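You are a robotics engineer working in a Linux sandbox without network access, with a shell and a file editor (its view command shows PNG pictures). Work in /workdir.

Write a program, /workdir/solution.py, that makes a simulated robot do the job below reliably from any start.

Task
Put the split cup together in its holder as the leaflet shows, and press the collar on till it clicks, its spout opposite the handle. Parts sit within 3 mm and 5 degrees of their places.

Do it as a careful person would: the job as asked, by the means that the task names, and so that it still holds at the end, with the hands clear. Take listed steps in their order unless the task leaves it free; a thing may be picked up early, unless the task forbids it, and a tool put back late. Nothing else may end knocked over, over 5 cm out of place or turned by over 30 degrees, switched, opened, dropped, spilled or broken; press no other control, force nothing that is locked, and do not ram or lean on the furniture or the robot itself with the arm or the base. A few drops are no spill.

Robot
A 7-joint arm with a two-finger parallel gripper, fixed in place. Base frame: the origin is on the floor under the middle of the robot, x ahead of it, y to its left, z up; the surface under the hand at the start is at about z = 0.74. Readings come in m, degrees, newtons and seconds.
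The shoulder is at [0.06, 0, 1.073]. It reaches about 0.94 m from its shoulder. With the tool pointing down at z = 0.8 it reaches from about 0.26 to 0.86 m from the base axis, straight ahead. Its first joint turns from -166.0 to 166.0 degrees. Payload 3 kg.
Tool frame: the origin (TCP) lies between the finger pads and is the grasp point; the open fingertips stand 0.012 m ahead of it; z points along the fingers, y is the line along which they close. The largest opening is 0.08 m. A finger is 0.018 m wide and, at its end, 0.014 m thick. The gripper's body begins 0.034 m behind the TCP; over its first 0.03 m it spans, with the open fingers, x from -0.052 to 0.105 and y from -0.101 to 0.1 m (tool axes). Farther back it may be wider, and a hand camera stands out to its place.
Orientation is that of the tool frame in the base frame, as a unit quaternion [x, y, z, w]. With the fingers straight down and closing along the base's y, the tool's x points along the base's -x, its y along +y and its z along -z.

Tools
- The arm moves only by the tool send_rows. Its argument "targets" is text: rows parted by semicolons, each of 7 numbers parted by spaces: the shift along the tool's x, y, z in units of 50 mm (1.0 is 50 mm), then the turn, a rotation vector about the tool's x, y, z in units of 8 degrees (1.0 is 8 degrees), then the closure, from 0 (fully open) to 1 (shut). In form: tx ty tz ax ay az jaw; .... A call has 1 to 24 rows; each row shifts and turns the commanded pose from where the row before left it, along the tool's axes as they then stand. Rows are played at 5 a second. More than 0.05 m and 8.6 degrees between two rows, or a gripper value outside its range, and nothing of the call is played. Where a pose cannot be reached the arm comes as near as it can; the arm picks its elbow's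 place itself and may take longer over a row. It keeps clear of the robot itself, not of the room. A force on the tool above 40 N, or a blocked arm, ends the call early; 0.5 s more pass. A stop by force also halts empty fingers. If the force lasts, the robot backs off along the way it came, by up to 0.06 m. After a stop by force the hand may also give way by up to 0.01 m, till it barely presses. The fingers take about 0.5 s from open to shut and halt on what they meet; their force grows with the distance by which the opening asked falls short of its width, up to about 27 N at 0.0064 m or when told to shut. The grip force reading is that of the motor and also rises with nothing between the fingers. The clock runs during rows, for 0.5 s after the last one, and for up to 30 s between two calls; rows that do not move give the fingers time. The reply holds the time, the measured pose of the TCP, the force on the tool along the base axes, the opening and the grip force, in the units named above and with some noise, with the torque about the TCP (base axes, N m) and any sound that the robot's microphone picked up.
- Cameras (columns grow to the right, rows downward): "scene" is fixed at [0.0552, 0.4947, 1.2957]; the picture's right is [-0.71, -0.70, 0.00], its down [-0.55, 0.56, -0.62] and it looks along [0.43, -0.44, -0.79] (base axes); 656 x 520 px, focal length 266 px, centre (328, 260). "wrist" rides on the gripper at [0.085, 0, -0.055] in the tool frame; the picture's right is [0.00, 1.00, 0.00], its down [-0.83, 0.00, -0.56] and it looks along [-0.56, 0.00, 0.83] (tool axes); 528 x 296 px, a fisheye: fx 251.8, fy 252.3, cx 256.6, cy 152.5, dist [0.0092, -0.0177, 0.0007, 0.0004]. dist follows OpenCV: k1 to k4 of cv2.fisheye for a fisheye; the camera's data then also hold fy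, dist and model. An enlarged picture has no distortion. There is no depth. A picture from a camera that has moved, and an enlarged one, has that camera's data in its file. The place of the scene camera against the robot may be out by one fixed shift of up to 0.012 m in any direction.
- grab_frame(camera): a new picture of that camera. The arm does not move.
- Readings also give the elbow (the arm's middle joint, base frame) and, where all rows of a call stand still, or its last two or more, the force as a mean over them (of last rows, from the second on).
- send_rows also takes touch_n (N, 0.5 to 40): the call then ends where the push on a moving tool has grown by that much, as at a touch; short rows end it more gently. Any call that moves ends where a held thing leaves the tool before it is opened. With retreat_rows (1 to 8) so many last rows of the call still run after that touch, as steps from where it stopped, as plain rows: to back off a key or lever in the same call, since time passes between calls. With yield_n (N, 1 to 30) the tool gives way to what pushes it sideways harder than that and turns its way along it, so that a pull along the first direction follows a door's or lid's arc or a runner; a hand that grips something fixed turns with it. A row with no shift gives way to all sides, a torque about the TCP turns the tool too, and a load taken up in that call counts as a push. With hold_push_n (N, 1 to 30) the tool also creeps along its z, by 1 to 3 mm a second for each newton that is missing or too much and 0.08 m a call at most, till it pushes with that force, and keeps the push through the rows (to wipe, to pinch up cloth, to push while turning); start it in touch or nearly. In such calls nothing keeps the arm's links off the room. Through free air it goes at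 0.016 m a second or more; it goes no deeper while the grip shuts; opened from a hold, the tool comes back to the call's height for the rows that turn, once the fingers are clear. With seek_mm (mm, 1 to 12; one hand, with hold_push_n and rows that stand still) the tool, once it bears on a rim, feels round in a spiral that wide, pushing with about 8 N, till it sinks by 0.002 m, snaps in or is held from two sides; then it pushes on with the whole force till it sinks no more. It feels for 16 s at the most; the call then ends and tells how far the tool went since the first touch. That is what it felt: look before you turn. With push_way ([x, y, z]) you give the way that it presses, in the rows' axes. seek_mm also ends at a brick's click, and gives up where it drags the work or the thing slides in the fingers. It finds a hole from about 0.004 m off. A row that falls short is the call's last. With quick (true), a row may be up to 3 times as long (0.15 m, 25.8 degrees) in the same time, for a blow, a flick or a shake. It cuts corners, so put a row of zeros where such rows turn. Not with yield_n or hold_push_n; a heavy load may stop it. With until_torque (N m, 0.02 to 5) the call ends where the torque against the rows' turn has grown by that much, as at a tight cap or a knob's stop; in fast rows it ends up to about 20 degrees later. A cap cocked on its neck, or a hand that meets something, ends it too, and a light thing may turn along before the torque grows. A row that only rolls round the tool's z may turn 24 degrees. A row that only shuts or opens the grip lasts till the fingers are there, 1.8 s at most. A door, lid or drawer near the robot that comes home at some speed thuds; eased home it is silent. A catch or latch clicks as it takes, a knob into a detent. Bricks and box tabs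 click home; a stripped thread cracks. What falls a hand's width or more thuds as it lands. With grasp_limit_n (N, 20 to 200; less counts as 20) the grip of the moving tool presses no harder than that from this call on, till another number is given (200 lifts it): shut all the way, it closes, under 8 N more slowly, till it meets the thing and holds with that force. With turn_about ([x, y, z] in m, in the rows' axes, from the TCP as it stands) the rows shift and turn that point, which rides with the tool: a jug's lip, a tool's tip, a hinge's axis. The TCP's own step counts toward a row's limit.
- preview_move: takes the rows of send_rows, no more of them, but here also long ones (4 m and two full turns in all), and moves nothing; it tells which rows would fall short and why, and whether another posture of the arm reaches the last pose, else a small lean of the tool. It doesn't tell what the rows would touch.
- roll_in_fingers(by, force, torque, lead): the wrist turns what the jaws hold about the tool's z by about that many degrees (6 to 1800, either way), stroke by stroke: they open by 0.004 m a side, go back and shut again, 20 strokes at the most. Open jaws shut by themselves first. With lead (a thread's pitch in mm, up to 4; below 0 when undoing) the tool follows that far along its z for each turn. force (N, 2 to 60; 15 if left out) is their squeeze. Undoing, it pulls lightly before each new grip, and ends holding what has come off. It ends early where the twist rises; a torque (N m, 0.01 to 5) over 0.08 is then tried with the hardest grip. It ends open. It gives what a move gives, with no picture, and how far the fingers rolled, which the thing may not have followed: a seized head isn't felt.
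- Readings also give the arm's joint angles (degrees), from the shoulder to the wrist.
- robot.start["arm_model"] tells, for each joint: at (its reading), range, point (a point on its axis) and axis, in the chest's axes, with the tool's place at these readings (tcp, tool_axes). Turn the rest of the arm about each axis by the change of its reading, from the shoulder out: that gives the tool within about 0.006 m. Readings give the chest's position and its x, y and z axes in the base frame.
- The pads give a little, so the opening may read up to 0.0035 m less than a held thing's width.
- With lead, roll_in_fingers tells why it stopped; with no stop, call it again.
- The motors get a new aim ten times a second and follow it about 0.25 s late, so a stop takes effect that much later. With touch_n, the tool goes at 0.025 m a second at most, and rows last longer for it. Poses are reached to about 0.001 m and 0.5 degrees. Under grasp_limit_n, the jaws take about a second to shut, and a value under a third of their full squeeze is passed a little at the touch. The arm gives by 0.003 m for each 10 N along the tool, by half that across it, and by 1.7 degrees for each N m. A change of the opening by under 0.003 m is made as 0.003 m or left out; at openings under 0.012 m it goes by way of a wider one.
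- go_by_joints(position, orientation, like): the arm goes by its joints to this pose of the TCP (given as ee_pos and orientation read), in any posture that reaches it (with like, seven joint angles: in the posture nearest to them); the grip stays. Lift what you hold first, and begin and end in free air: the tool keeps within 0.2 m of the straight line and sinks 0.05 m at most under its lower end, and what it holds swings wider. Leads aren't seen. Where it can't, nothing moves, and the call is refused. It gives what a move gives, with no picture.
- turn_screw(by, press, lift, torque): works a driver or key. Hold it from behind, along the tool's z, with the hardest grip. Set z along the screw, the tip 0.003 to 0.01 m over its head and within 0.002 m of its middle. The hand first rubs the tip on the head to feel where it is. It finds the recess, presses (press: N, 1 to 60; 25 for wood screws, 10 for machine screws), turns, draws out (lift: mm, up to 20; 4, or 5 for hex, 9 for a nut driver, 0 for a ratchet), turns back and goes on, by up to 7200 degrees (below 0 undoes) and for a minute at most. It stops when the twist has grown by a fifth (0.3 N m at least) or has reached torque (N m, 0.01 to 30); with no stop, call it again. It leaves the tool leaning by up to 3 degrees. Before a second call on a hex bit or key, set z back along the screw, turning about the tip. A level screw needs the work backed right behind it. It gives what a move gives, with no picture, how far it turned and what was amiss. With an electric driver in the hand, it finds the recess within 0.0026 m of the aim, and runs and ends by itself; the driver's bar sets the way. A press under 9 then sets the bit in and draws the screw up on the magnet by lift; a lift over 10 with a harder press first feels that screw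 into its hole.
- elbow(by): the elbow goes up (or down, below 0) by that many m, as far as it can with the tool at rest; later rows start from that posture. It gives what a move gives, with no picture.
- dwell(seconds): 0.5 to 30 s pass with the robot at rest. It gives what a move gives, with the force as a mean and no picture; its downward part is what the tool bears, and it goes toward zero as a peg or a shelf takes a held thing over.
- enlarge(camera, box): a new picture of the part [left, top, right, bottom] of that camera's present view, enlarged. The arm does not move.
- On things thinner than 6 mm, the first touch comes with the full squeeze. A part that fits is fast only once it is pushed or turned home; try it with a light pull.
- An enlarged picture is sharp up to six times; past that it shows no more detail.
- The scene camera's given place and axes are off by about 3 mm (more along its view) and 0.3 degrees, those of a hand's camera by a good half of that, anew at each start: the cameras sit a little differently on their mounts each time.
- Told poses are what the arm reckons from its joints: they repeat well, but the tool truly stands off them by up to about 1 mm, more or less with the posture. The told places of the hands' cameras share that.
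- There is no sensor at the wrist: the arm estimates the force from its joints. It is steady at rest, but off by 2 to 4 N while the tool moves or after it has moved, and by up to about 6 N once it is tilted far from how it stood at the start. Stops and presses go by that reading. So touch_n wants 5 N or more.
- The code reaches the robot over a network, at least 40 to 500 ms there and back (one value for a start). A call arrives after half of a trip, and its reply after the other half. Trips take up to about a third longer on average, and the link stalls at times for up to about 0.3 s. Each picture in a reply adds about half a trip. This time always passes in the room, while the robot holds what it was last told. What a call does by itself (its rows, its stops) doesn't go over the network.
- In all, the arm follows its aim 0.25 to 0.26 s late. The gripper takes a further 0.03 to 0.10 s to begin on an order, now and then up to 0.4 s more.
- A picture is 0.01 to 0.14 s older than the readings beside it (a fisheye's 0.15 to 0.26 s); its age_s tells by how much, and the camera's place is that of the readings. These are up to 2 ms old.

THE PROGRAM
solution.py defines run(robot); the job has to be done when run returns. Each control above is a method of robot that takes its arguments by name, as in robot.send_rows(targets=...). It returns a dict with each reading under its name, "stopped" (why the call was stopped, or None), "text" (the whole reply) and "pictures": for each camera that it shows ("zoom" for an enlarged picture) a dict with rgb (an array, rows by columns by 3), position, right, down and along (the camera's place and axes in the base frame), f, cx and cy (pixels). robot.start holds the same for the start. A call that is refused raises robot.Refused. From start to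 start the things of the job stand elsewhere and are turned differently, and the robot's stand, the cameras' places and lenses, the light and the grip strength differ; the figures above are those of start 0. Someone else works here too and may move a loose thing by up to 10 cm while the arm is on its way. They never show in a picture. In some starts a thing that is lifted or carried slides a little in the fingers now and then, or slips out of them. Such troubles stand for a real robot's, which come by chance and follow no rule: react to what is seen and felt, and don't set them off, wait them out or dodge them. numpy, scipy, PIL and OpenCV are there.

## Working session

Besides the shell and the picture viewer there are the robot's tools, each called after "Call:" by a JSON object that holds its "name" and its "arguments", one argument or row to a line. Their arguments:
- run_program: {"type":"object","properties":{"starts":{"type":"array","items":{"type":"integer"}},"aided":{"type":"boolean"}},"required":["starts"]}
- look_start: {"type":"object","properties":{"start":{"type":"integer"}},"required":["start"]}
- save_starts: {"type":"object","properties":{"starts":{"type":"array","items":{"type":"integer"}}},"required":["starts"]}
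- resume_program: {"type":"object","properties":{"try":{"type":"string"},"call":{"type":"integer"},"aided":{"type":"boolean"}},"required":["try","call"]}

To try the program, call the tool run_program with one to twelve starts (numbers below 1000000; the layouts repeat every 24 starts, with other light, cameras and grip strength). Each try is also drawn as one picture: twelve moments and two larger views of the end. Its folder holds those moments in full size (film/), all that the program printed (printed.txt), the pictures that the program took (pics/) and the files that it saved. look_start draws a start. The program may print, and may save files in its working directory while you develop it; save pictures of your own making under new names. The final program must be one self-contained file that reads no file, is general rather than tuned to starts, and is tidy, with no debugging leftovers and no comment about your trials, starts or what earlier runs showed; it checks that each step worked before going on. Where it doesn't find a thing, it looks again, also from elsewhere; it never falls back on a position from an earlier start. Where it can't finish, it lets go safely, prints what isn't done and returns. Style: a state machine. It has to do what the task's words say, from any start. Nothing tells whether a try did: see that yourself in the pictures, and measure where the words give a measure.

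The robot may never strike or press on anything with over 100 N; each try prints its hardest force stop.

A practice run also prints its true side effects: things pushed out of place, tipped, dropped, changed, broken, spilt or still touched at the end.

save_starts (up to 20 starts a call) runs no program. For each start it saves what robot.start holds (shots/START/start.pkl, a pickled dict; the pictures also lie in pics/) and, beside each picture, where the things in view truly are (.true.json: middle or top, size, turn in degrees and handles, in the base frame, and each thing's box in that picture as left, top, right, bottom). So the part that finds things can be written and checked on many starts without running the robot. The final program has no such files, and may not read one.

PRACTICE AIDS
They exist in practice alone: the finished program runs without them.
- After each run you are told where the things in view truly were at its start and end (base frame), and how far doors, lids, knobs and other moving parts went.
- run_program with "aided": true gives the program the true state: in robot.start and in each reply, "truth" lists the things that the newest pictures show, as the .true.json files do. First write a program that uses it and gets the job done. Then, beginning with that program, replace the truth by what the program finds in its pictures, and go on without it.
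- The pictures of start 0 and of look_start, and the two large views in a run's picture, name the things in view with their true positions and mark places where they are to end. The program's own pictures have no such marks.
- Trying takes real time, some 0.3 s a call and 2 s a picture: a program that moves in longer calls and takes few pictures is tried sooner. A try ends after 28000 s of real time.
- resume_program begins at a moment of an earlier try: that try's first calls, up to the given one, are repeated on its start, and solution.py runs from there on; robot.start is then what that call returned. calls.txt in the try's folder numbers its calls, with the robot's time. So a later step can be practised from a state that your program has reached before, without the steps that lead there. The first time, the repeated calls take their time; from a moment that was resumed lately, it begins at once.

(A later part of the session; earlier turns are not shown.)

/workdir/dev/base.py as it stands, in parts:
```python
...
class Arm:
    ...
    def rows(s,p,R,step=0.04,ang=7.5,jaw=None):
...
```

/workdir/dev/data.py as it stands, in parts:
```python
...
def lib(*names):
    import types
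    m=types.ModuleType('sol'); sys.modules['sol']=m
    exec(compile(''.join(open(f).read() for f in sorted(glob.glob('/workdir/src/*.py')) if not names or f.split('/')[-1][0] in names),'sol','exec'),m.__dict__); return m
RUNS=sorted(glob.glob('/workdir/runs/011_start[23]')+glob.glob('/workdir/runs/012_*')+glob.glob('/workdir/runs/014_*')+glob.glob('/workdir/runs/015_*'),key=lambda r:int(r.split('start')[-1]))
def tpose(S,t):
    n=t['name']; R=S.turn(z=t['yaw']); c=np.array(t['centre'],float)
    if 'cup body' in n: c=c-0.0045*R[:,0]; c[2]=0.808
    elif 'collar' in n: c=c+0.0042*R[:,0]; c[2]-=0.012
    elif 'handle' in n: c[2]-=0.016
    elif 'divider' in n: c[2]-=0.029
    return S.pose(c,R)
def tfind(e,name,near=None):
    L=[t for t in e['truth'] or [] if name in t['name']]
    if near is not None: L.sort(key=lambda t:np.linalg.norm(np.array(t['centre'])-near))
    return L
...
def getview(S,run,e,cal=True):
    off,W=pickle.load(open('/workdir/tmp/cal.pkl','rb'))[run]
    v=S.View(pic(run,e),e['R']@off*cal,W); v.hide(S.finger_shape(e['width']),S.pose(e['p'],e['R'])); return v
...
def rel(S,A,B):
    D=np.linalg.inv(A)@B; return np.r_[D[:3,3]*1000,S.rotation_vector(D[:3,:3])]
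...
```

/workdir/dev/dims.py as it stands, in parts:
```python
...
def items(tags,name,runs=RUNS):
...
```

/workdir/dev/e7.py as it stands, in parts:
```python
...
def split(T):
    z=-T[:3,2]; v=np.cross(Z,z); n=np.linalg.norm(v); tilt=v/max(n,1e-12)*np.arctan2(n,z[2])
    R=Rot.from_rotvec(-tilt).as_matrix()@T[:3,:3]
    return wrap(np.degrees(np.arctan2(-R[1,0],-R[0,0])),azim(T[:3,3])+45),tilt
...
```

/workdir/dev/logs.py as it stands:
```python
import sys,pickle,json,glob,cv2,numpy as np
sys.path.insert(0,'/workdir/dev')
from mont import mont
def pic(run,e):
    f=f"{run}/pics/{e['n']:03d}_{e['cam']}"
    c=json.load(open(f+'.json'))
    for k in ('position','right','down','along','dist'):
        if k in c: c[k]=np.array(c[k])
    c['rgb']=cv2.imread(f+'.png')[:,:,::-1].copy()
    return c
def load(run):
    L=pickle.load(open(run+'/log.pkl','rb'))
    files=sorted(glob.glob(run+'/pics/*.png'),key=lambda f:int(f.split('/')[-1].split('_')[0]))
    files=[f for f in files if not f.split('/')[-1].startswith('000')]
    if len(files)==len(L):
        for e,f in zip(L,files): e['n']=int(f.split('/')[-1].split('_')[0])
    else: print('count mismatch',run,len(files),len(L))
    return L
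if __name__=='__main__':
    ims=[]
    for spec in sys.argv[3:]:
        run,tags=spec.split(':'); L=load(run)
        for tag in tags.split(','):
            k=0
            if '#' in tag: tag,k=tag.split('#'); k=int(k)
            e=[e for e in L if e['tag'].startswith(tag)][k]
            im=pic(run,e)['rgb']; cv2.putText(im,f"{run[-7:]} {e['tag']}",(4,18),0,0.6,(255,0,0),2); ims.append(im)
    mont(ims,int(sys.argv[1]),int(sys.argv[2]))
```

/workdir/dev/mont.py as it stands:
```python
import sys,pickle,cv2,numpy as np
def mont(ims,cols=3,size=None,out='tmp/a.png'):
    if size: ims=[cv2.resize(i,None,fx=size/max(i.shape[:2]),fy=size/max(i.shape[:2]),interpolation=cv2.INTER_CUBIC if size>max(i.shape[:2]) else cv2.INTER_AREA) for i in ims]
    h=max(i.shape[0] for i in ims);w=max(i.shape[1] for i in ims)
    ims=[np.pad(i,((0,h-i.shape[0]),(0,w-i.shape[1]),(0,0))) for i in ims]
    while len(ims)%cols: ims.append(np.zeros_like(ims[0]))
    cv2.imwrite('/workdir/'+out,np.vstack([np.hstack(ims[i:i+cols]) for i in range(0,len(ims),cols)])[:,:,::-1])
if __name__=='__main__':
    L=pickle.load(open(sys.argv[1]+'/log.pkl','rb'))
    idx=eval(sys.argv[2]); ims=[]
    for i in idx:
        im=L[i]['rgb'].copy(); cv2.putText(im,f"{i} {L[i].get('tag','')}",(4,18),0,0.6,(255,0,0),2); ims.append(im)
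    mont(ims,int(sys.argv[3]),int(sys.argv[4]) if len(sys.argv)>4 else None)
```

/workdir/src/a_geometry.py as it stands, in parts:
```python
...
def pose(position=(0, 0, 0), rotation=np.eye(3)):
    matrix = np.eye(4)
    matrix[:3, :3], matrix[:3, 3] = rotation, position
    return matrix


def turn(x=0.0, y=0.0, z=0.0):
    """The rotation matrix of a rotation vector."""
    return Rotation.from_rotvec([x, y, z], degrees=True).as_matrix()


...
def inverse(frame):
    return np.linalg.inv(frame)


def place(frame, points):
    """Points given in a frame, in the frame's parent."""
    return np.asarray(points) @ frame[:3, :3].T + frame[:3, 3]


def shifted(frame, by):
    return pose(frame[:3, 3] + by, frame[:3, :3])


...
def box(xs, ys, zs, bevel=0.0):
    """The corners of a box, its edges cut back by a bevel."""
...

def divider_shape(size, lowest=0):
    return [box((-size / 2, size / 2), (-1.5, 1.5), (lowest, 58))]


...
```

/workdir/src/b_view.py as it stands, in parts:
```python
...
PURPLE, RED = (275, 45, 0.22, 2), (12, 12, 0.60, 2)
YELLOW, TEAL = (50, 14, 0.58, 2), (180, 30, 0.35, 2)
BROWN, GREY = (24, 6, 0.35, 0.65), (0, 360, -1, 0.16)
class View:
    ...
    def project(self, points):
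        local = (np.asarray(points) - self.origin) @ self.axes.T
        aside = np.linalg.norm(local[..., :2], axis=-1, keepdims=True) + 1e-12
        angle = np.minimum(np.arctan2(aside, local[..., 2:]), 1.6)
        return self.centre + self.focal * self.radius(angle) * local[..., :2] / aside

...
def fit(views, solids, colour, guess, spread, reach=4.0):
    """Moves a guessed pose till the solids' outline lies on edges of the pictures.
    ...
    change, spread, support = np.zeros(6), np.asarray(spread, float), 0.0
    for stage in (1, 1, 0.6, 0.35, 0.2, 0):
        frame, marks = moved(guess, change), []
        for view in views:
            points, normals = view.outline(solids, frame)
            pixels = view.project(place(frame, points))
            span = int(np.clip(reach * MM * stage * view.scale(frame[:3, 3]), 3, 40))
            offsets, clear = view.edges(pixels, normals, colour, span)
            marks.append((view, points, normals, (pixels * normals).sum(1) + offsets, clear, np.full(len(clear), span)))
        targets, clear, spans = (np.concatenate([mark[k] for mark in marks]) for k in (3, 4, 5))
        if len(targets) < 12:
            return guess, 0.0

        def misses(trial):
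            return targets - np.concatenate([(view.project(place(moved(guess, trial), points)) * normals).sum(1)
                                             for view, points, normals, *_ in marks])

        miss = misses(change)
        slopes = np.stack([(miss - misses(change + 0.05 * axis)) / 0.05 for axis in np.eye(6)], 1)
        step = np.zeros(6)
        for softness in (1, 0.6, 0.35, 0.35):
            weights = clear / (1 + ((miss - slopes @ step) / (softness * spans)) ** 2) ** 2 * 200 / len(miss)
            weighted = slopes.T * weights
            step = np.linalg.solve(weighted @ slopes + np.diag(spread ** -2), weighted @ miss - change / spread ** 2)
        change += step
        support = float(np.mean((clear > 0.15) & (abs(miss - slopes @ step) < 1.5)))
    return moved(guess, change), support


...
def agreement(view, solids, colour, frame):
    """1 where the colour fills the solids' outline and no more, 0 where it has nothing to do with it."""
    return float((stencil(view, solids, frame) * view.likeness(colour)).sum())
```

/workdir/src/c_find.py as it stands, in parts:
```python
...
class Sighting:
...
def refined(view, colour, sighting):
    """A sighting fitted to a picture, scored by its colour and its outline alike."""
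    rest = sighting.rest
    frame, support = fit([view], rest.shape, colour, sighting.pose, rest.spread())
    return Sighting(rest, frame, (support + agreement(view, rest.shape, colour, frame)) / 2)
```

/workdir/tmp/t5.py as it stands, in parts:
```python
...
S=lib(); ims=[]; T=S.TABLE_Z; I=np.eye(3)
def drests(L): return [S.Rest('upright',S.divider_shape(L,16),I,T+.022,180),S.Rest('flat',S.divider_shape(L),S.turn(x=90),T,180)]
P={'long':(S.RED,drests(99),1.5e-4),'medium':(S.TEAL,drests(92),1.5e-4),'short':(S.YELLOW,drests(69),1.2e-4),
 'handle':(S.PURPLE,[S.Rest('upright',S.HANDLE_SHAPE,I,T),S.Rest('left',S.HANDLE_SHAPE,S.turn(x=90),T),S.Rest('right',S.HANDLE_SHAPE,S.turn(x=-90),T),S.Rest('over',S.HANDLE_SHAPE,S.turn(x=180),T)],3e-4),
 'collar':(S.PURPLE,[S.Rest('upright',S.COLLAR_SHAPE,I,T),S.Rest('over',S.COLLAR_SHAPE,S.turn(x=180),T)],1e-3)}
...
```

View /workdir/tmp/a.png

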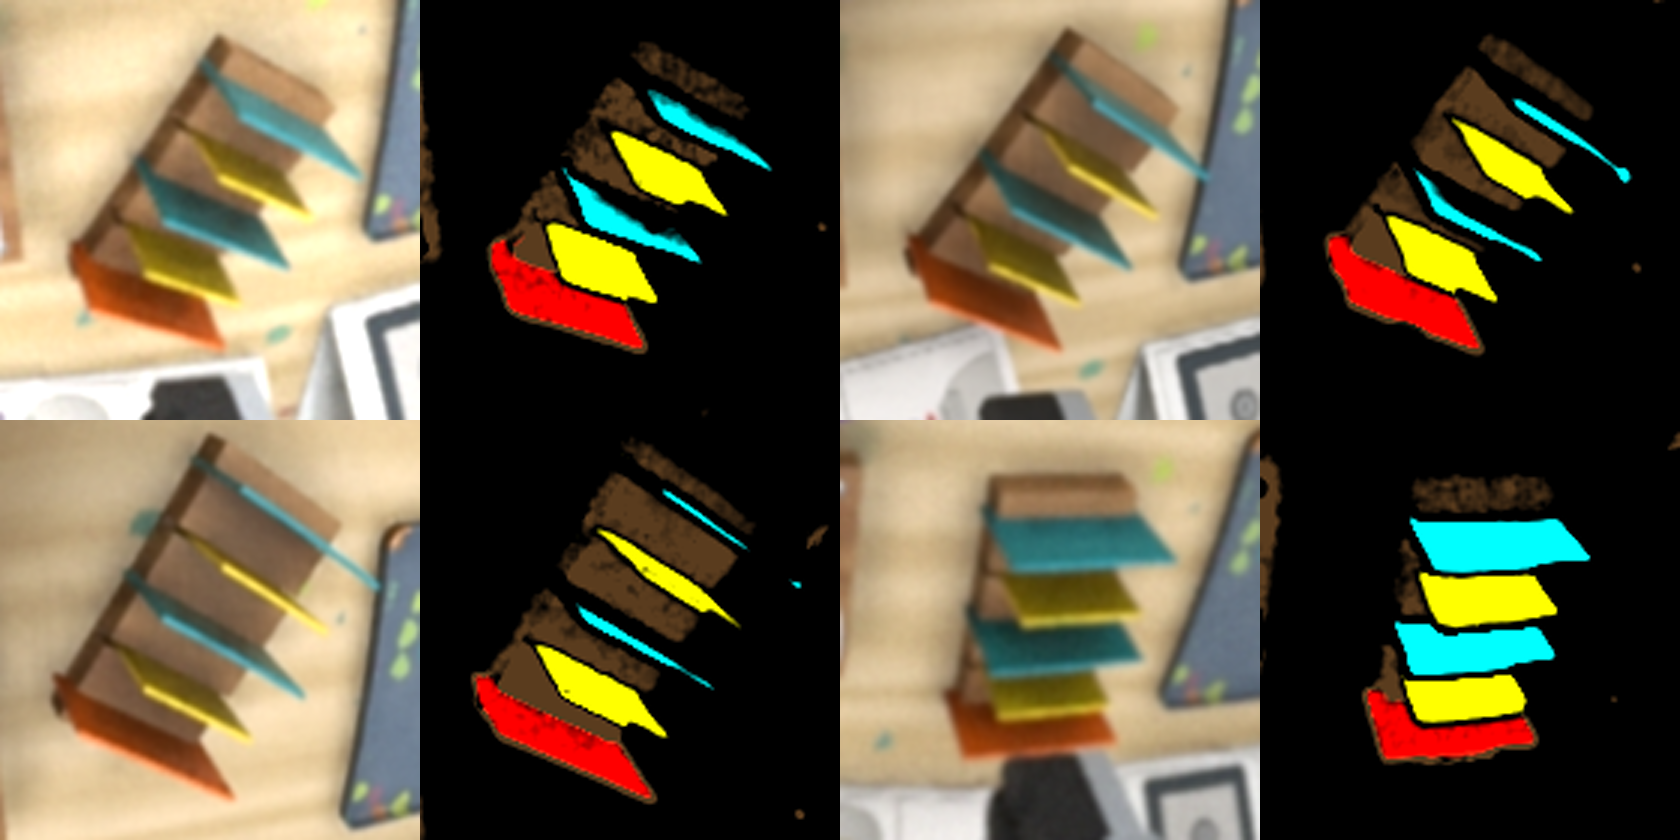

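```bash
cd /workdir && sed -i 's/(180, 30, 0.35, 2)/(172, 28, 0.18, 2)/' src/b_view.py && cat > tmp/t7.py <<'E'
import sys; sys.path.insert(0,'dev'); sys.path.insert(0,'tmp')
from data import *
from t5 import S,P,show
import time
ims=[]
for run in RUNS[::2]:
    L=load(run); out=[]; t0=time.time()
    for i,e in enumerate(L):
        if not e['tag'].startswith('hover') or 'div' not in e['tag'] or not L[i+1]['tag'].startswith('grip'): continue
        name=e['tag'].split()[1]; col,rests,area=P[name]; v=getview(S,run,e); t=tfind(e,name,e['p'])[0]; F=tpose(S,t)
        sg=S.refined(v,col,S.Sighting(rests[0],F,0)); r=rel(S,F,sg.pose)
        s='%.2f '%sg.score; H0=S.inverse(S.pose(L[i+1]['p'],L[i+1]['R']))@sg.pose
        sh=S.divider_shape({'long':99,'medium':92,'short':69}[name])
        for g in L[i+2:i+3]:
            if g['tag']=='lost': continue
            v=getview(S,run,g); T=S.pose(g['p'],g['R'])
            tr=[S.fit([v],sh,col,T@S.shifted(H0,[0,0,d/1000]),(.5,1,3,1,.3,1),2.5) for d in(0,6,12,18)]
            tr=[(s_+S.agreement(v,sh,col,G),s_,G) for G,s_ in tr]; a,s_,G=max(tr,key=lambda x:x[0])
            s+='[%.2f %.2f|%.1f %.1f %.1f]'%(s_,a-s_,*rel(S,T@H0,G)[:3])
        out.append(s)
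    print(run[-2:],round(time.time()-t0,1),' '.join(out))
E
python3 tmp/t7.py
```

```text
t1 0.4 0.83 [0.62 0.77|0.4 0.2 -13.3] 0.92 [0.85 0.90|-2.1 -0.3 -1.5] 0.91 [0.77 0.84|-0.7 0.4 -3.2] 0.89 [0.68 0.78|0.1 1.5 -0.7] 0.90 [0.64 0.77|-0.2 -0.5 -4.8]
t3 0.4 0.80 [0.85 0.76|-0.4 0.4 -1.2] 0.94 [0.87 0.87|0.3 0.6 -3.1] 0.93 [0.89 0.86|0.3 -0.3 -1.6] 0.92 [0.99 0.80|0.5 0.0 3.0] 0.91 [0.91 0.85|0.4 -1.8 -10.7]
t5 0.4 0.82 [0.90 0.82|-0.1 -0.4 -2.7] 0.92 [0.95 0.87|-1.3 0.5 1.3] 0.92 [0.88 0.85|-0.5 -0.3 -2.0] 0.92 [0.85 0.81|-0.6 -0.3 -3.2] 0.91 [0.90 0.83|-0.4 -0.4 -1.4]
t7 0.4 0.84 [0.67 0.72|0.3 1.1 -3.8] 0.92 [0.93 0.88|-2.1 1.3 -0.9] 0.89 [0.81 0.86|-2.2 0.1 -0.2] 0.89 [0.85 0.73|-0.8 -0.4 3.8] 0.89 [0.83 0.73|-0.6 0.8 4.7]
t9 0.4 0.87 [0.69 0.73|-1.3 0.4 1.1] 0.92 [0.90 0.89|-2.4 0.9 -0.8] 0.91 [0.75 0.83|-0.1 0.4 -2.6] 0.89 [0.74 0.71|-0.5 0.1 -1.4] 0.90 [0.72 0.72|-0.3 -0.1 -1.8]
11 0.4 0.89 [0.75 0.73|-0.4 -0.0 -1.3] 0.93 [0.93 0.90|-2.4 0.4 -0.1] 0.94 [0.97 0.88|-1.5 0.6 1.6] 0.91 [0.73 0.70|-0.7 0.5 -1.0] 0.90 [0.68 0.75|-0.4 -0.5 -9.2]
13 0.4 0.86 [0.83 0.71|0.1 0.8 -1.2] 0.94 [0.83 0.86|-1.5 1.1 -1.5] 0.93 [0.82 0.84|-0.0 -0.7 -1.9] 0.90 [0.78 0.70|-0.5 0.2 -1.7] 0.91 [0.86 0.72|-0.9 1.1 4.5]
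15 0.4 0.88 [0.79 0.81|-0.1 0.5 -16.5] 0.93 [0.99 0.89|-0.9 0.2 0.7] 0.94 [0.89 0.88|-0.3 1.3 -1.6] 0.90 [0.88 0.73|-0.3 -1.0 -6.5] 0.90 [0.77 0.72|-0.7 1.2 -1.6]
17 0.4 0.85 [0.87 0.78|-0.4 -0.2 -0.2] 0.92 [0.89 0.84|-0.5 0.1 -1.5] 0.91 [0.85 0.86|-0.1 -0.5 0.4] 0.89 [0.84 0.83|-0.5 -0.4 -3.5] 0.90 [0.92 0.85|-0.4 -0.3 2.9]
19 0.4 0.80 [0.88 0.79|0.2 -0.7 -3.4] 0.91 [0.94 0.88|-1.1 0.0 0.8] 0.92 [0.96 0.90|-1.0 0.8 1.0] 0.90 [0.91 0.82|-0.5 0.6 4.4] 0.91 [0.90 0.81|-0.3 0.5 -2.6]
21 0.4 0.80 [0.70 0.82|-1.4 -0.8 -3.7] 0.89 [0.87 0.88|-2.4 0.8 -1.2] 0.88 [0.82 0.88|-2.1 0.8 -1.7] 0.89 [0.65 0.77|-0.2 -0.1 -5.1] 0.88 [0.89 0.82|-0.3 0.1 3.3]
23 0.4 0.89 [0.77 0.71|0.2 0.0 1.0] 0.91 [0.82 0.87|-1.3 0.1 1.6] 0.92 [0.70 0.84|-0.1 -0.0 0.4] 0.91 [0.67 0.77|-0.2 1.2 -12.5] 0.91 [0.74 0.66|-0.5 0.1 3.2]
```

```bash
cd /workdir && cat > tmp/t8.py <<'E'
import sys; sys.path.insert(0,'dev')
from data import *
S=lib(); rows=[]
for run in RUNS[::2]:
    L=load(run)
    for tag in ('lift long','lift medium','above short'):
        e=[e for e in L if e['tag'].startswith(tag)][0]; v=getview(S,run,e); T=S.pose(e['p'],e['R']); P=pic(run,e)['rgb']
        u=int(v.project(S.place(T,[0.04,0,0]))[0]); rows.append(P[:330,u-24:u+24])
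im=np.hstack(rows); cv2.imwrite('tmp/a.png',cv2.resize(im,None,fx=1.1,fy=2)[:,:,::-1])
E
python3 tmp/t8.py
```

```text
(no output)
```

View /workdir/tmp/a.png

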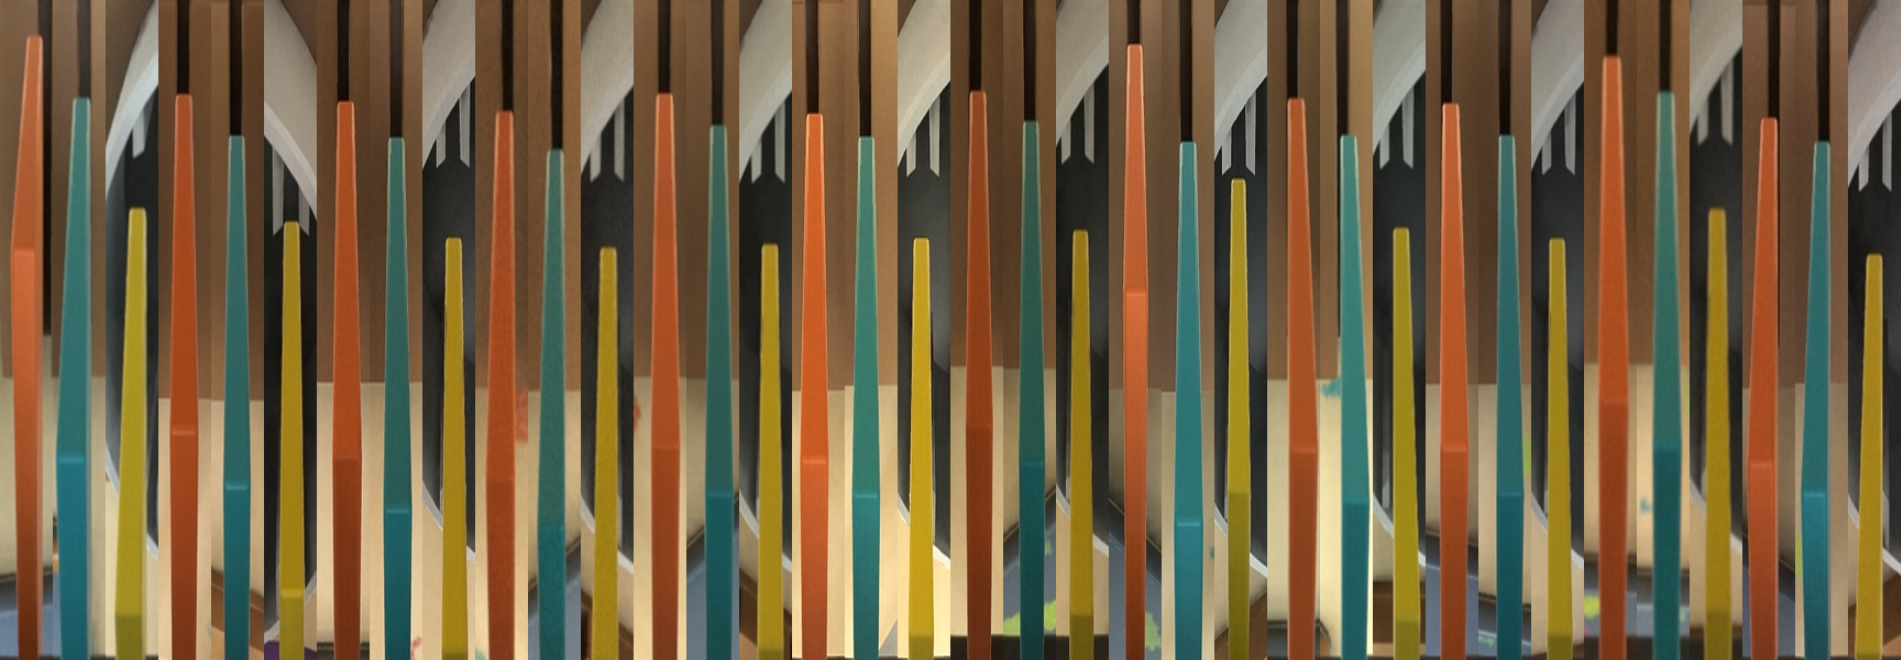

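```bash
cd /workdir && python3 - <<'E'
s=open('src/b_view.py').read()
s=s.replace('''            marks.append((view, points, normals, (pixels * normals).sum(1) + offsets, clear, np.full(len(clear), span)))
        targets, clear, spans = (np.concatenate([mark[k] for mark in marks]) for k in (3, 4, 5))
''','''            # A long straight edge counts for little more than a short one.
            shares = 1 / ((normals @ normals.T > 0.97).sum(1) + 8)
            marks.append((view, points, normals, (pixels * normals).sum(1) + offsets, clear, shares, 0 * shares + span))
        targets, clear, shares, spans = (np.concatenate([mark[k] for mark in marks]) for k in (3, 4, 5, 6))
''')
s=s.replace("weights = clear / (1 + ((miss - slopes @ step) / (softness * spans)) ** 2) ** 2 * 200 / len(miss)","weights = 25 * shares * clear / (1 + ((miss - slopes @ step) / (softness * spans)) ** 2) ** 2")
s=s.replace("support = float(np.mean((clear > 0.15) & (abs(miss - slopes @ step) < 1.5)))","support = float(np.average((clear > 0.15) & (abs(miss - slopes @ step) < 1.5), weights=shares))")
open('src/b_view.py','w').write(s)
E
cat > tmp/t7.py <<'E'
import sys; sys.path.insert(0,'dev'); sys.path.insert(0,'tmp')
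from data import *
from t5 import S,P,show
import time,collections
ims=[]; st=collections.defaultdict(list)
for run in RUNS:
    L=load(run); out=[]; t0=time.time()
    for i,e in enumerate(L):
        if not e['tag'].startswith('hover') or 'div' not in e['tag'] or not L[i+1]['tag'].startswith('grip'): continue
        name=e['tag'].split()[1]; col,rests,area=P[name]; v=getview(S,run,e); t=tfind(e,name,e['p'])[0]; F=tpose(S,t)
        sh=S.divider_shape({'long':99,'medium':92,'short':69}[name])
        G0,s0=S.fit([v],sh,col,F,(3,3,.05,1,.1,3),3); st[name+' hover'].append(rel(S,F,G0))
        g=L[i+1]; v=getview(S,run,g); T=S.pose(g['p'],g['R']); G1,s1=S.fit([v],sh,col,G0,(2,2,.05,2,.1,2),3)
        st[name+' grip-hover'].append(rel(S,G0,G1)); H0=S.inverse(T)@G1
        s='%.1f %.1f'%(s0,s1)
        for g in L[i+2:i+4]:
            if g['tag']=='lost': break
            v=getview(S,run,g); T=S.pose(g['p'],g['R'])
            tr=[S.fit([v],sh,col,T@S.shifted(H0,[0,0,d/1000]),(.05,1,5,1,.05,1),2.5) for d in(0,6,12,18)]
            G,s_=max(tr,key=lambda x:x[1]); r=rel(S,T@H0,G)
            s+='[%.1f %.1f]'%(s_,r[2]); 
            if r[2]>-3: st[name+' '+g['tag'][:4]].append(r)
        out.append(s)
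    print(run[-2:],' '.join(out))
for k,a in st.items(): print(k,np.median(a,0),np.std(a,0))
E
python3 tmp/t7.py
```

```text
t1 0.8 0.7[0.6 -11.2][0.7 -14.5] 0.8 0.6[0.9 -1.4][0.7 -0.3] 0.8 0.7[0.8 0.6][0.7 -5.4] 0.8 0.8[0.8 -0.4][0.8 -1.0] 0.9 0.8[0.8 -0.5][0.8 -0.5]
t2 1.0 0.8[0.8 0.1][0.7 0.5] 0.9 0.7[0.7 -2.8][0.7 -0.1] 0.9 0.9[1.0 -1.9][0.9 -0.9] 0.9 0.9[0.9 -10.9][0.8 -10.9] 0.9 0.8[0.9 -0.0][0.8 -0.1]
t3 0.9 0.7[0.8 -0.3][0.7 -0.6] 0.9 0.9[0.9 0.3][0.9 -0.3] 0.9 0.8[1.0 -0.1][0.9 -0.2] 0.9 0.7[0.8 -0.4][0.9 0.7] 0.9 0.7[0.9 -11.8][0.7 -11.9]
t4 0.8 0.7[0.7 -2.6][0.5 -2.6] 0.8 0.6[0.6 -3.5][0.7 -2.1] 0.8 0.8[0.9 0.3][0.9 0.2] 0.9 0.7[0.9 0.1][0.7 0.1] 0.8 0.7[0.8 -0.8][0.7 0.3]
t5 0.8 0.8[0.9 -0.6][0.8 0.1] 0.8 0.9[0.9 -0.2][0.9 -1.1] 0.8 0.9[0.9 -0.2][0.9 0.2] 0.9 0.9[1.0 -0.4][1.0 0.6] 0.9 0.9[1.0 -0.2][0.9 0.4]
t6 0.9 0.8[0.9 0.4][0.7 1.2] 0.8 0.8[0.9 -0.2][0.8 -0.1] 0.8 0.8[0.9 -0.6][0.9 0.3] 0.9 0.8[1.0 -0.1][0.9 -0.2] 0.8 0.7[1.0 -0.9][0.9 -0.7]
t7 0.8 0.5[0.8 1.0][0.9 0.9] 0.8 0.8[0.9 -0.7][0.8 -0.5] 0.8 0.8[0.9 -0.3][0.8 -1.0] 0.8 0.5[0.6 -0.6][0.7 -0.6] 0.9 0.4[0.8 6.1][0.7 -5.0]
t8 0.7 0.6[0.7 4.0][0.7 3.5] 0.5 0.7[0.7 -3.5][0.7 -1.6] 0.6 0.6[0.7 -2.3][0.7 -1.5] 0.9 0.6[0.7 -0.3][0.9 -0.2] 0.8 0.7[0.8 -0.1][0.9 -0.9]
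t9 0.9 0.7[0.7 -1.2][0.8 0.7] 0.8 0.9[0.9 -1.0][1.0 2.3] 0.8 0.8[0.8 -0.2][0.9 1.1] 0.8 0.7[0.9 -0.1][1.0 0.7] 0.9 0.7[0.9 -0.1][1.0 1.3]
10 0.8 0.8[0.8 0.3][0.8 -0.5] 0.9 0.6[0.8 0.7][0.7 0.4] 0.8 0.9[0.9 0.1][0.8 -0.1] 0.8 0.7[0.9 -12.9][0.8 -13.4] 0.8 0.9[1.0 0.8][0.9 1.0]
11 0.9 0.8[0.8 0.8][0.8 1.4] 0.8 0.8[0.9 0.5][1.0 1.4] 0.8 0.9[1.0 1.0][0.9 2.7] 0.9 0.8[0.8 -0.2][0.9 1.4] 0.9 0.7[0.8 0.3][1.0 1.6]
12 0.8 0.8[0.8 -0.5][0.8 -0.2] 0.8 0.8[0.9 -0.2][0.9 1.1] 0.8 0.5[0.7 -1.8][0.7 -1.3] 0.9 0.7[1.0 -0.7][0.9 0.5] 0.8 0.8[1.0 -0.1][0.8 0.1]
13 0.8 0.8[0.7 -0.6][0.9 -0.4] 0.8 0.8[0.9 -0.2][1.0 1.1] 0.8 0.9[0.8 -0.2][1.0 0.3] 0.9 0.8[0.9 -0.3][1.0 0.1] 0.8 0.7[0.9 0.3][0.8 0.8]
14 0.8 0.7[0.9 -1.0][0.9 -0.1] 0.8 0.9[1.0 -1.0][1.0 -0.7] 0.8 0.6[0.7 -0.9][0.7 -0.3] 0.9 0.9[1.0 0.0][0.9 0.1] 0.9 0.9[1.0 -0.3][1.0 0.1]
15 0.8 0.7[0.7 -18.8][0.8 -18.3] 0.8 0.7[1.0 -0.3][0.9 0.3] 0.9 0.7[0.8 4.0][0.8 4.3] 0.9 0.8[0.8 -10.3][0.9 -14.8] 0.9 0.8[0.9 0.2][0.8 0.3]
16 0.8 0.7[0.7 0.3][0.8 0.5] 0.8 0.8[0.9 -0.4][0.8 0.4] 0.8 0.8[0.9 -0.4][0.7 0.2] 0.8 0.5[0.9 -1.0][0.9 -0.6] 0.8 0.7[0.9 0.3][0.8 -0.6]
17 0.8 0.7[0.9 0.2][0.7 1.2] 0.8 0.9[0.9 -0.2][0.9 -0.1] 0.8 0.9[0.9 0.4][0.9 0.1] 0.8 0.8[1.0 -0.9][0.9 -0.2] 0.8 0.7[1.0 -0.8][0.9 -0.8]
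18 0.9 0.7[0.7 -0.7][0.8 -1.3] 0.8 0.8[0.9 -0.2][1.0 -0.5] 0.8 0.8[1.0 0.4][0.9 0.0] 0.9 0.7[0.8 0.1][0.9 1.5] 0.9 0.7[0.8 0.5][0.9 0.4]
19 0.8 0.6[0.9 0.2][0.8 -0.7] 0.8 0.9[0.9 -0.8][1.0 -0.5] 0.8 0.8[0.9 -0.4][0.9 -0.8] 0.9 0.8[0.9 0.5][0.9 0.5] 0.8 0.8[1.0 -0.3][0.9 -0.2]
20 0.9 0.8[0.8 -0.7][0.8 -3.6] 0.8 0.8[0.9 -1.2][0.9 0.2] 0.8 0.8[0.9 0.8][0.9 0.2] 0.8 0.8[1.0 0.2][0.9 0.8] 0.9 0.8[1.0 -0.3][0.9 0.3]
21 0.8 0.9[0.7 -1.7][0.7 0.6] 0.8 0.7[0.7 1.2][0.8 0.1] 0.8 0.6[0.8 -0.4][0.8 -1.0] 0.9 0.8[1.0 -0.4][0.9 0.5] 0.9 0.7[1.0 -0.9][0.9 0.0]
22 0.8 0.6[0.8 -1.4][0.8 -0.7] 0.8 0.8[1.0 -16.7] 0.5 0.6[0.8 -16.2][0.8 -15.9] 0.8 0.7[0.9 -0.2][1.0 -0.9] 0.8 0.7[0.9 -0.9][0.9 -0.7]
23 0.8 0.8[0.7 -0.1][0.8 0.8] 0.8 0.7[0.8 0.4][0.9 1.0] 0.8 0.9[0.8 -0.1][0.8 0.8] 0.9 0.8[0.8 -0.3][0.9 1.0] 0.9 0.7[0.8 -0.4][0.9 0.1]
long hover [ 0.54 -0.17 -0.    0.08 -0.    0.01] [0.88 0.7  0.   0.13 0.   0.4 ]
long grip-hover [-1.7   0.21  0.   -0.03  0.    0.16] [0.93 1.42 0.   1.74 0.   0.36]
medium hover [ 0.84 -0.24 -0.   -0.05 -0.   -0.02] [0.96 0.89 0.   0.33 0.   0.3 ]
medium grip-hover [-2.17  0.09  0.    0.02  0.   -0.06] [1.35 0.94 0.   0.38 0.   0.4 ]
medium lift [-0.    0.14 -0.23  0.07 -0.    0.01] [0.02 0.43 1.06 0.23 0.   0.33]
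medium abov [0.   0.04 0.01 0.02 0.   0.04] [0.02 0.41 1.15 0.13 0.   0.25]
short hover [ 0.44 -0.31 -0.   -0.03  0.   -0.06] [0.97 0.87 0.   0.72 0.   0.21]
short grip-hover [-2.45 -0.22  0.   -0.09 -0.   -0.04] [1.42 1.18 0.   1.13 0.   0.84]
short lift [ 0.    0.09 -0.23  0.07 -0.    0.04] [0.01 0.35 1.06 0.44 0.   0.41]
short abov [0.   0.09 0.14 0.04 0.   0.02] [0.01 0.4  0.68 0.45 0.   0.4 ]
long lift [ 0.    0.3  -0.26  0.08  0.   -0.03] [0.02 0.52 1.26 0.64 0.   0.18]
long abov [-0.    0.36  0.29  0.17  0.    0.03] [0.02 0.55 1.22 0.63 0.   0.24]
```

```bash
cd /workdir && python3 dev/logs.py 2 900 "runs/015_start22:lost#0,lost#2" "runs/014_start15:lost#0,lost#2" && python3 -c "
import cv2; a=cv2.imread('tmp/a.png'); cv2.imwrite('tmp/a.png',a)"; ls runs/015_start22/film | head -20
```

```text
00_0s.png
01_14s.png
02_33s.png
03_51s.png
04_66s.png
05_84s.png
06_96s.png
07_115s.png
08_138s.png
09_166s.png
10_196s.png
11_222s.png
```

View /workdir/tmp/a.png

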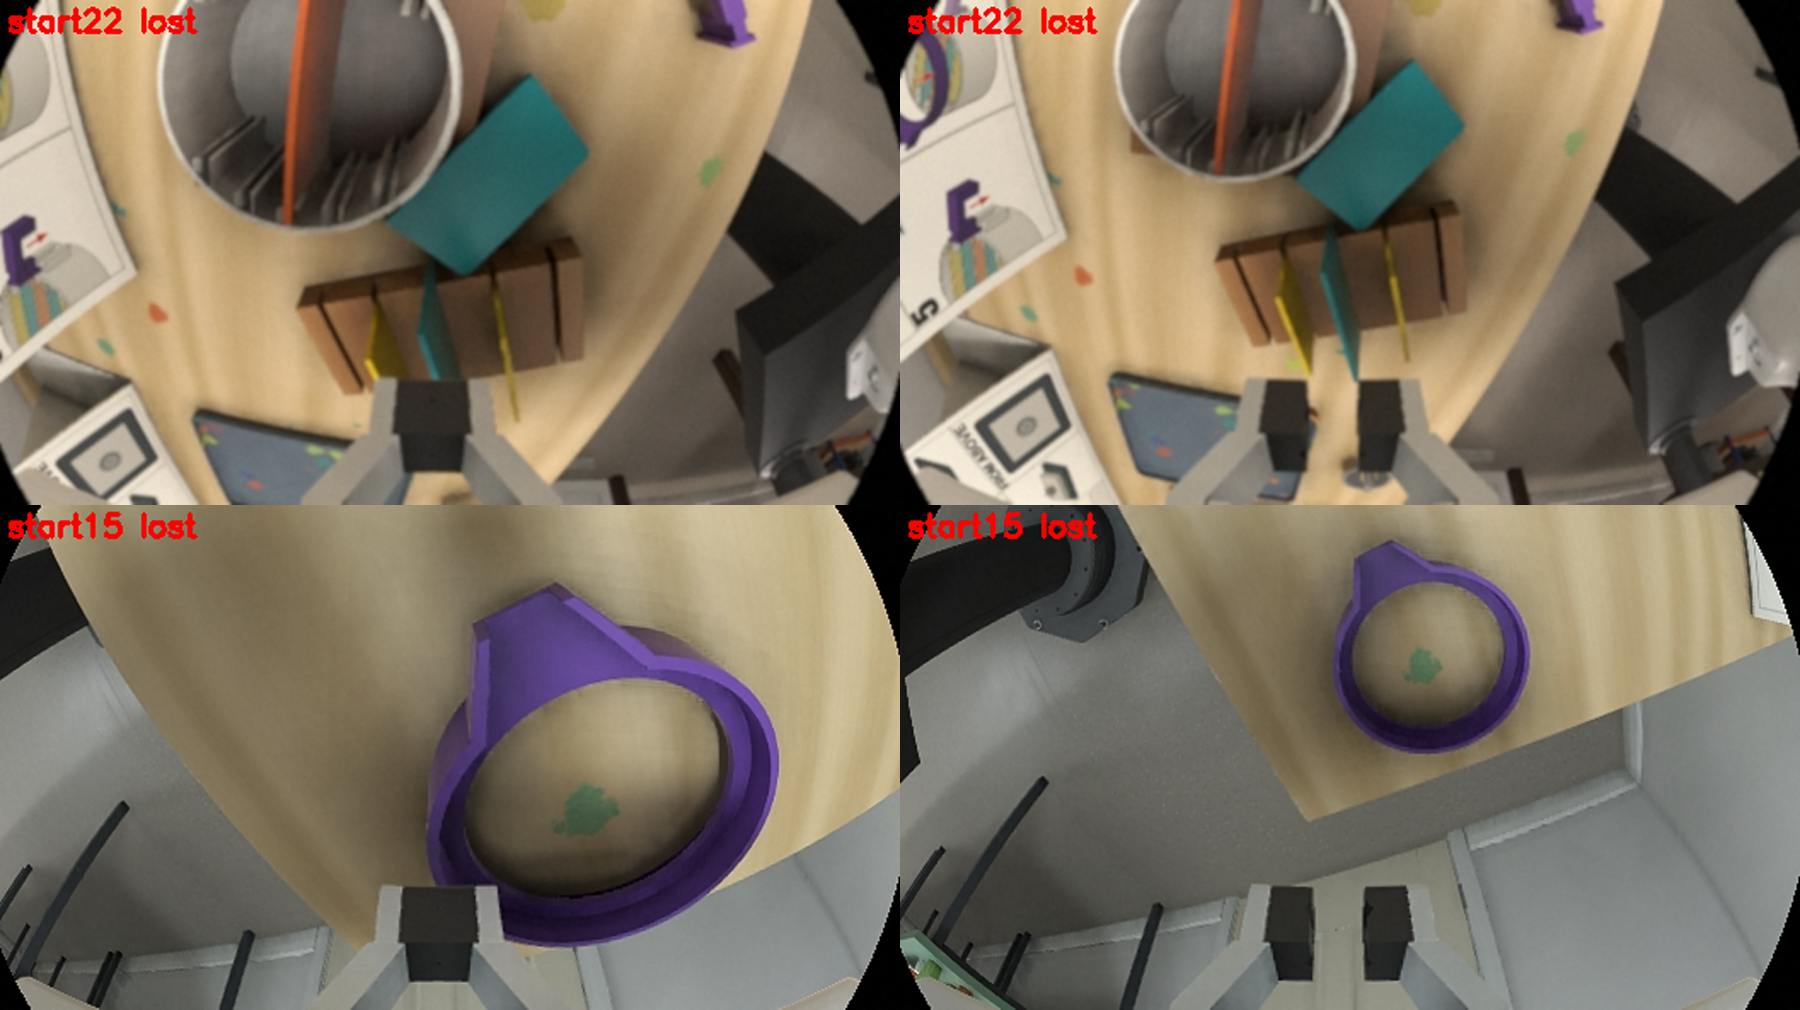

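```bash
cd /workdir && python3 - <<'E'
s=open('src/a_geometry.py').read()
s=s.replace('''def divider_shape(size, lowest=0):
    return [box((-size / 2, size / 2), (-1.5, 1.5), (lowest, 58))]
''','''def divider_shape(size):
    """A plate whose two lower corners are cut off."""
    half = size / 2
    return [np.vstack([box((-half, half), (-1.5, 1.5), (3, 58)), box((3 - half, half - 3), (-1.5, 1.5), (0,))])]
''')
open('src/a_geometry.py','w').write(s)
s=open('tmp/t5.py').read().replace("S.divider_shape(L,16)","[S.box((-L/2,L/2),(-1.5,1.5),(16,58))]"); open('tmp/t5.py','w').write(s)
s=open('tmp/t7.py').read().replace("F=tpose(S,t)\n","F=tpose(S,t)\n        if F[:3,0]@e['R'][:,0]<0: F=F@S.pose(rotation=S.turn(z=180))\n").replace("H0=S.inverse(T)@G1","H0=S.inverse(T)@G1; st[name+' grip-truth'].append(rel(S,F,G1))").replace("    print(run[-2:],' '.join(out))\n",""); open('tmp/t7.py','w').write(s)
E
python3 tmp/t7.py | sort
cat > tmp/t9.py <<'E'
import sys; sys.path.insert(0,'dev'); sys.path.insert(0,'tmp')
from data import *
from t5 import S,P,show
for run in RUNS:
    L=load(run); out=[]
    for name,sh,sp in(('handle',S.HANDLE_SHAPE,(1.5,1,5,1,2,1.5)),('collar',S.COLLAR_SHAPE,(2,2,5,3,3,2))):
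        es=[e for e in L if e['tag'] in('grip '+name,'lift '+name,'above '+name)]; e=[e for e in L if e['tag']=='hover '+name and e['cam']=='zoom']
        if not e or not es: continue
        e=e[-1]; t=tfind(e,name)
        if not t: continue
        G0,s0=S.fit([getview(S,run,e)],sh,S.PURPLE,tpose(S,t[0]),(3,3,.3,.1,.1,3)); H0=S.inverse(S.pose(es[0]['p'],es[0]['R']))@G0
        s='%s f%d %.2f '%(name[0],H0[0,0]>0,s0)
        for g in es[1:]:
            v=getview(S,run,g); T=S.pose(g['p'],g['R'])
            tr=[S.fit([v],sh,S.PURPLE,T@S.shifted(H0,[0,0,d/1000]),sp,3) for d in(0,6,12)]
            G,s_=max(tr,key=lambda x:x[1]); r=rel(S,T@H0,G); s+='[%.2f|%4.1f %4.1f %4.1f %4.1f %4.1f %4.1f]'%(s_,*r)
        out.append(s)
    print(run[-2:],*out)
E
python3 tmp/t9.py
```

```text
long abov [ 0.    0.07  0.21  0.03 -0.    0.05] [0.05 0.53 0.77 0.53 0.   0.4 ]
long grip-hover [-0.66  0.24  0.   -0.09  0.    0.01] [0.64 1.52 0.   1.74 0.   0.4 ]
long grip-truth [-0.22 -0.08  0.   -0.05 -0.   -0.01] [0.7  1.53 0.   1.75 0.01 0.3 ]
long hover [ 0.53 -0.24 -0.    0.02 -0.    0.  ] [0.9  0.7  0.   0.13 0.   0.39]
long lift [-0.    0.19 -0.16  0.03  0.    0.01] [0.02 0.5  0.67 0.55 0.   0.23]
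medium abov [ 0.    0.05  0.19 -0.02  0.    0.02] [0.02 0.45 1.01 0.12 0.   0.31]
medium grip-hover [-1.25  0.11  0.   -0.04  0.   -0.07] [0.56 0.94 0.   0.41 0.   0.49]
medium grip-truth [-0.25 -0.04  0.   -0.09  0.   -0.1 ] [0.69 0.95 0.01 0.26 0.   0.47]
medium hover [ 0.91 -0.21 -0.   -0.06 -0.   -0.02] [0.86 0.83 0.   0.4  0.   0.3 ]
medium lift [-0.    0.09 -0.19  0.05 -0.    0.03] [0.02 0.51 0.87 0.24 0.   0.41]
short abov [ 0.    0.03  0.11  0.02 -0.    0.05] [0.01 0.35 0.66 0.44 0.   0.32]
short grip-hover [-1.   -0.05  0.   -0.08  0.   -0.03] [0.48 1.16 0.   1.12 0.   0.77]
short grip-truth [-0.24 -0.25 -0.   -0.14  0.   -0.1 ] [0.7  1.38 0.04 0.6  0.01 0.79]
short hover [ 0.55 -0.32 -0.   -0.05  0.   -0.06] [0.84 0.82 0.   0.7  0.   0.2 ]
short lift [-0.    0.13 -0.25  0.08 -0.    0.03] [0.01 0.34 0.42 0.34 0.   0.43]
t1 h f1 0.98 [1.00| 0.3  1.1  0.3  0.7 -0.3 -0.3][0.97| 1.2  1.5  0.2  0.1 -0.1  0.6] c f0 0.96 [0.88| 3.3  2.9 -7.7  1.2 -1.4 -0.3]
t2 h f0 0.99 [0.85|-0.6  0.1  0.1 -0.1  0.0  0.2][0.85|-0.4 -1.2  0.0 -0.1  0.1 -0.1] c f0 0.93 [0.91| 0.8  0.1  1.2 -0.3 -0.3  0.2][0.88| 0.3 -1.2  1.4 -0.3 -0.7  0.3]
t3 h f1 0.99 [0.96| 0.5  1.6  1.0 -0.1 -0.5 -0.2][0.97| 0.2  0.8  0.2 -0.0  2.1  0.0] c f1 0.90 [0.23|-0.3  1.6 -16.1  0.1 -1.0 -0.1][0.00|-0.0  0.0  0.3  0.1  0.0 -0.0]
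t4 h f1 0.92 [0.98| 0.1 -1.6  0.1  0.3 -0.4  0.0][0.93|-0.8 -1.6 -0.2  0.4 -0.2 -0.1] c f0 0.94 [0.88|-0.8  1.5  0.8  0.0 -0.5  1.5][0.89|-0.7  1.4  0.7  0.2 -0.4  1.5]
t5 h f1 0.94 [0.98| 1.0 -0.7  0.8  0.1 -0.8 -0.1][0.99|-0.8 -1.4 -0.1  0.1  0.3 -0.4] c f1 0.99 [0.05| 2.3 -1.3 -4.8 -0.6  0.4  0.6][0.03|-0.6  0.1 -6.9 -0.9 -3.6  0.9]
t6 h f1 0.99 [0.86| 0.8  0.7  0.5 -0.0  0.1  0.1][0.99|-0.1 -0.4 -0.3 -0.0  0.9 -0.0] c f0 0.98 [0.85| 1.1  1.5  0.4 -0.4 -0.2 -0.8][0.90| 0.9  0.5  0.3 -0.3 -0.1 -0.7]
t7 h f1 0.99 [0.98| 0.2 -1.3  0.2  0.1 -0.1 -0.3][0.96| 0.1 -0.8 -0.1 -0.3  0.8  0.2] c f1 0.93 [0.98|-0.7  1.6  0.5  0.1 -0.0  0.2][0.95|-1.6  1.3  0.5  0.1  0.2  0.4]
t8 h f1 0.92 [0.97|-0.5  0.0 -0.0 -0.1 -0.1  0.1][1.00|-0.2  1.0 -0.3 -0.1  0.4  0.3] c f1 0.97 [0.87|-0.9  0.1  0.5  0.0  0.1  0.4][0.89|-0.8 -0.3  0.5 -0.1 -0.0  0.4]
t9 h f0 0.99 [1.00|-0.2  0.5 -0.4  0.1  0.2 -0.0][0.98|-0.1 -1.0 -0.4  0.2  0.1 -0.1] c f0 0.94 [0.96| 1.0  1.1  0.3  0.1 -0.1 -0.4][0.91| 1.2  0.8  0.6 -0.1 -0.0 -0.5]
10 h f1 0.70 [0.47| 2.0  1.8 -5.5 -0.3 -1.4 -4.2][1.00|-1.4  0.1 -0.1 -0.0  0.5  0.0] c f0 0.96 [0.99| 0.1  1.0  0.2  0.1  0.1 -1.4][0.93|-0.7  0.2  0.1  0.1 -0.4  1.0]
11 h f1 0.99 [0.99| 0.4  0.1  0.5  0.1 -0.2  0.4][0.99| 0.6  0.2  0.1  0.1  0.2  0.5] c f0 0.98 [0.92| 1.3  0.2  0.2  0.1 -0.1  0.1][0.90| 0.2  1.3  0.2  0.2  0.0  0.1]
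12 h f1 0.99 [1.00| 0.7  1.5  0.1  0.6 -0.3 -0.3][0.99|-0.7  2.0 -0.2  0.9  1.0 -0.9] c f1 0.94 [0.88|-0.0  0.1 -0.4 -0.1  0.3 -0.2][0.92| 0.7  0.6  0.1 -0.1  0.1 -0.2]
13 h f1 0.98 [0.00| 0.0  0.0  0.0  0.0  0.0 -0.0][0.00|-0.0  0.0  0.0  0.0  0.0  0.0] c f1 0.98 [0.92|-1.5 -0.3  0.7 -0.2  0.1  1.0][0.89|-1.3 -0.7  0.5 -0.5  0.0  0.8]
14 h f1 0.97 [0.99| 0.6  0.8  0.8 -0.1 -1.1 -0.1][1.00|-0.4  1.1  0.3 -0.2  0.2  0.2] c f1 0.94 [0.98| 0.2  1.4  0.3 -0.2 -0.1 -0.6][0.93| 1.4  1.4  0.1  0.0  0.1 -0.7]
15 h f1 0.95 [0.96| 0.5 -1.3  0.4 -2.0 -0.5 -0.1][0.98| 1.2 -1.6  0.1 -2.3  0.7 -0.2] c f0 0.93 
16 h f0 0.99 [1.00|-0.2 -0.0  0.1  0.0  0.6  0.1][0.98| 0.8 -0.6 -0.8  0.2  0.5  0.1] c f0 0.97 [0.82| 0.4 -0.5  1.9 -1.7 -2.1 -0.4][0.85| 1.1 -1.2  1.3 -2.2 -2.1 -1.2]
17 h f0 0.92 [0.90| 0.7 -0.3 -0.1 -0.2  0.2  0.1][0.71| 1.6 -1.1  0.2 -0.2  0.2 -0.0] c f1 0.97 [0.87| 1.1 -0.7  0.1 -0.2 -0.0 -0.3][0.92| 0.7 -1.5 -0.1 -0.2 -0.1  0.2]
18 h f1 0.97 [0.99| 0.4 -0.4  0.1  0.0 -1.1 -0.1][0.97|-1.5 -0.6 -0.0  0.1  0.3 -0.2] c f1 0.96 [0.93|-0.1 -1.5 -0.3 -0.4 -0.1  0.2][0.92|-0.4 -1.2 -0.1 -0.5 -0.1  0.4]
19 h f1 0.99 [1.00| 0.9  0.3  0.3  0.1 -0.6  0.0][1.00|-0.2  0.1  0.1  0.0  0.9 -0.1] c f0 0.96 [0.90|-0.4 -0.2 -0.2  0.3 -0.3 -0.9][0.86|-0.2 -1.0 -0.1  0.2 -0.3 -1.0]
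20 h f1 0.99 [0.99| 0.7 -0.2  0.8 -0.1 -0.8  0.2][0.99|-0.5 -0.1 -0.1 -0.2  0.8  0.4] c f0 0.99 [0.86| 0.0  0.9  0.2  0.0 -0.0 -0.2][0.94| 1.0  0.5  0.3 -0.1  0.2 -0.4]
21 h f1 0.93 [0.98|-0.8 -0.2 -0.7 -0.5  0.8 -0.3][0.95|-1.3  0.5 -0.2 -0.5  0.6 -0.1] c f0 0.98 [0.93| 0.6 -0.3  0.1 -0.3 -0.3  0.4][0.88|-0.3 -0.1 -0.1 -0.5 -0.1  0.5]
22 h f1 1.00 [0.91| 0.7 -0.1 -1.0  0.0 -2.6  0.1][0.97|-0.0 -0.9 -1.1 -0.2  1.3 -0.1] c f0 0.96 [0.88|-0.4 -1.6 -5.2  0.0 -1.6 -1.3][0.91|-0.5 -2.3 -5.1 -0.1 -1.2 -0.9]
23 h f1 0.98 [1.00| 0.6 -0.5  0.4  0.1 -0.6  0.0][0.99|-0.5  0.4 -0.0 -0.0  0.6  0.2] c f0 0.97 [0.95| 1.3  0.5  0.5  0.1 -0.2  0.5][0.88| 0.5  1.3  0.5  0.2 -0.3  0.6]
```

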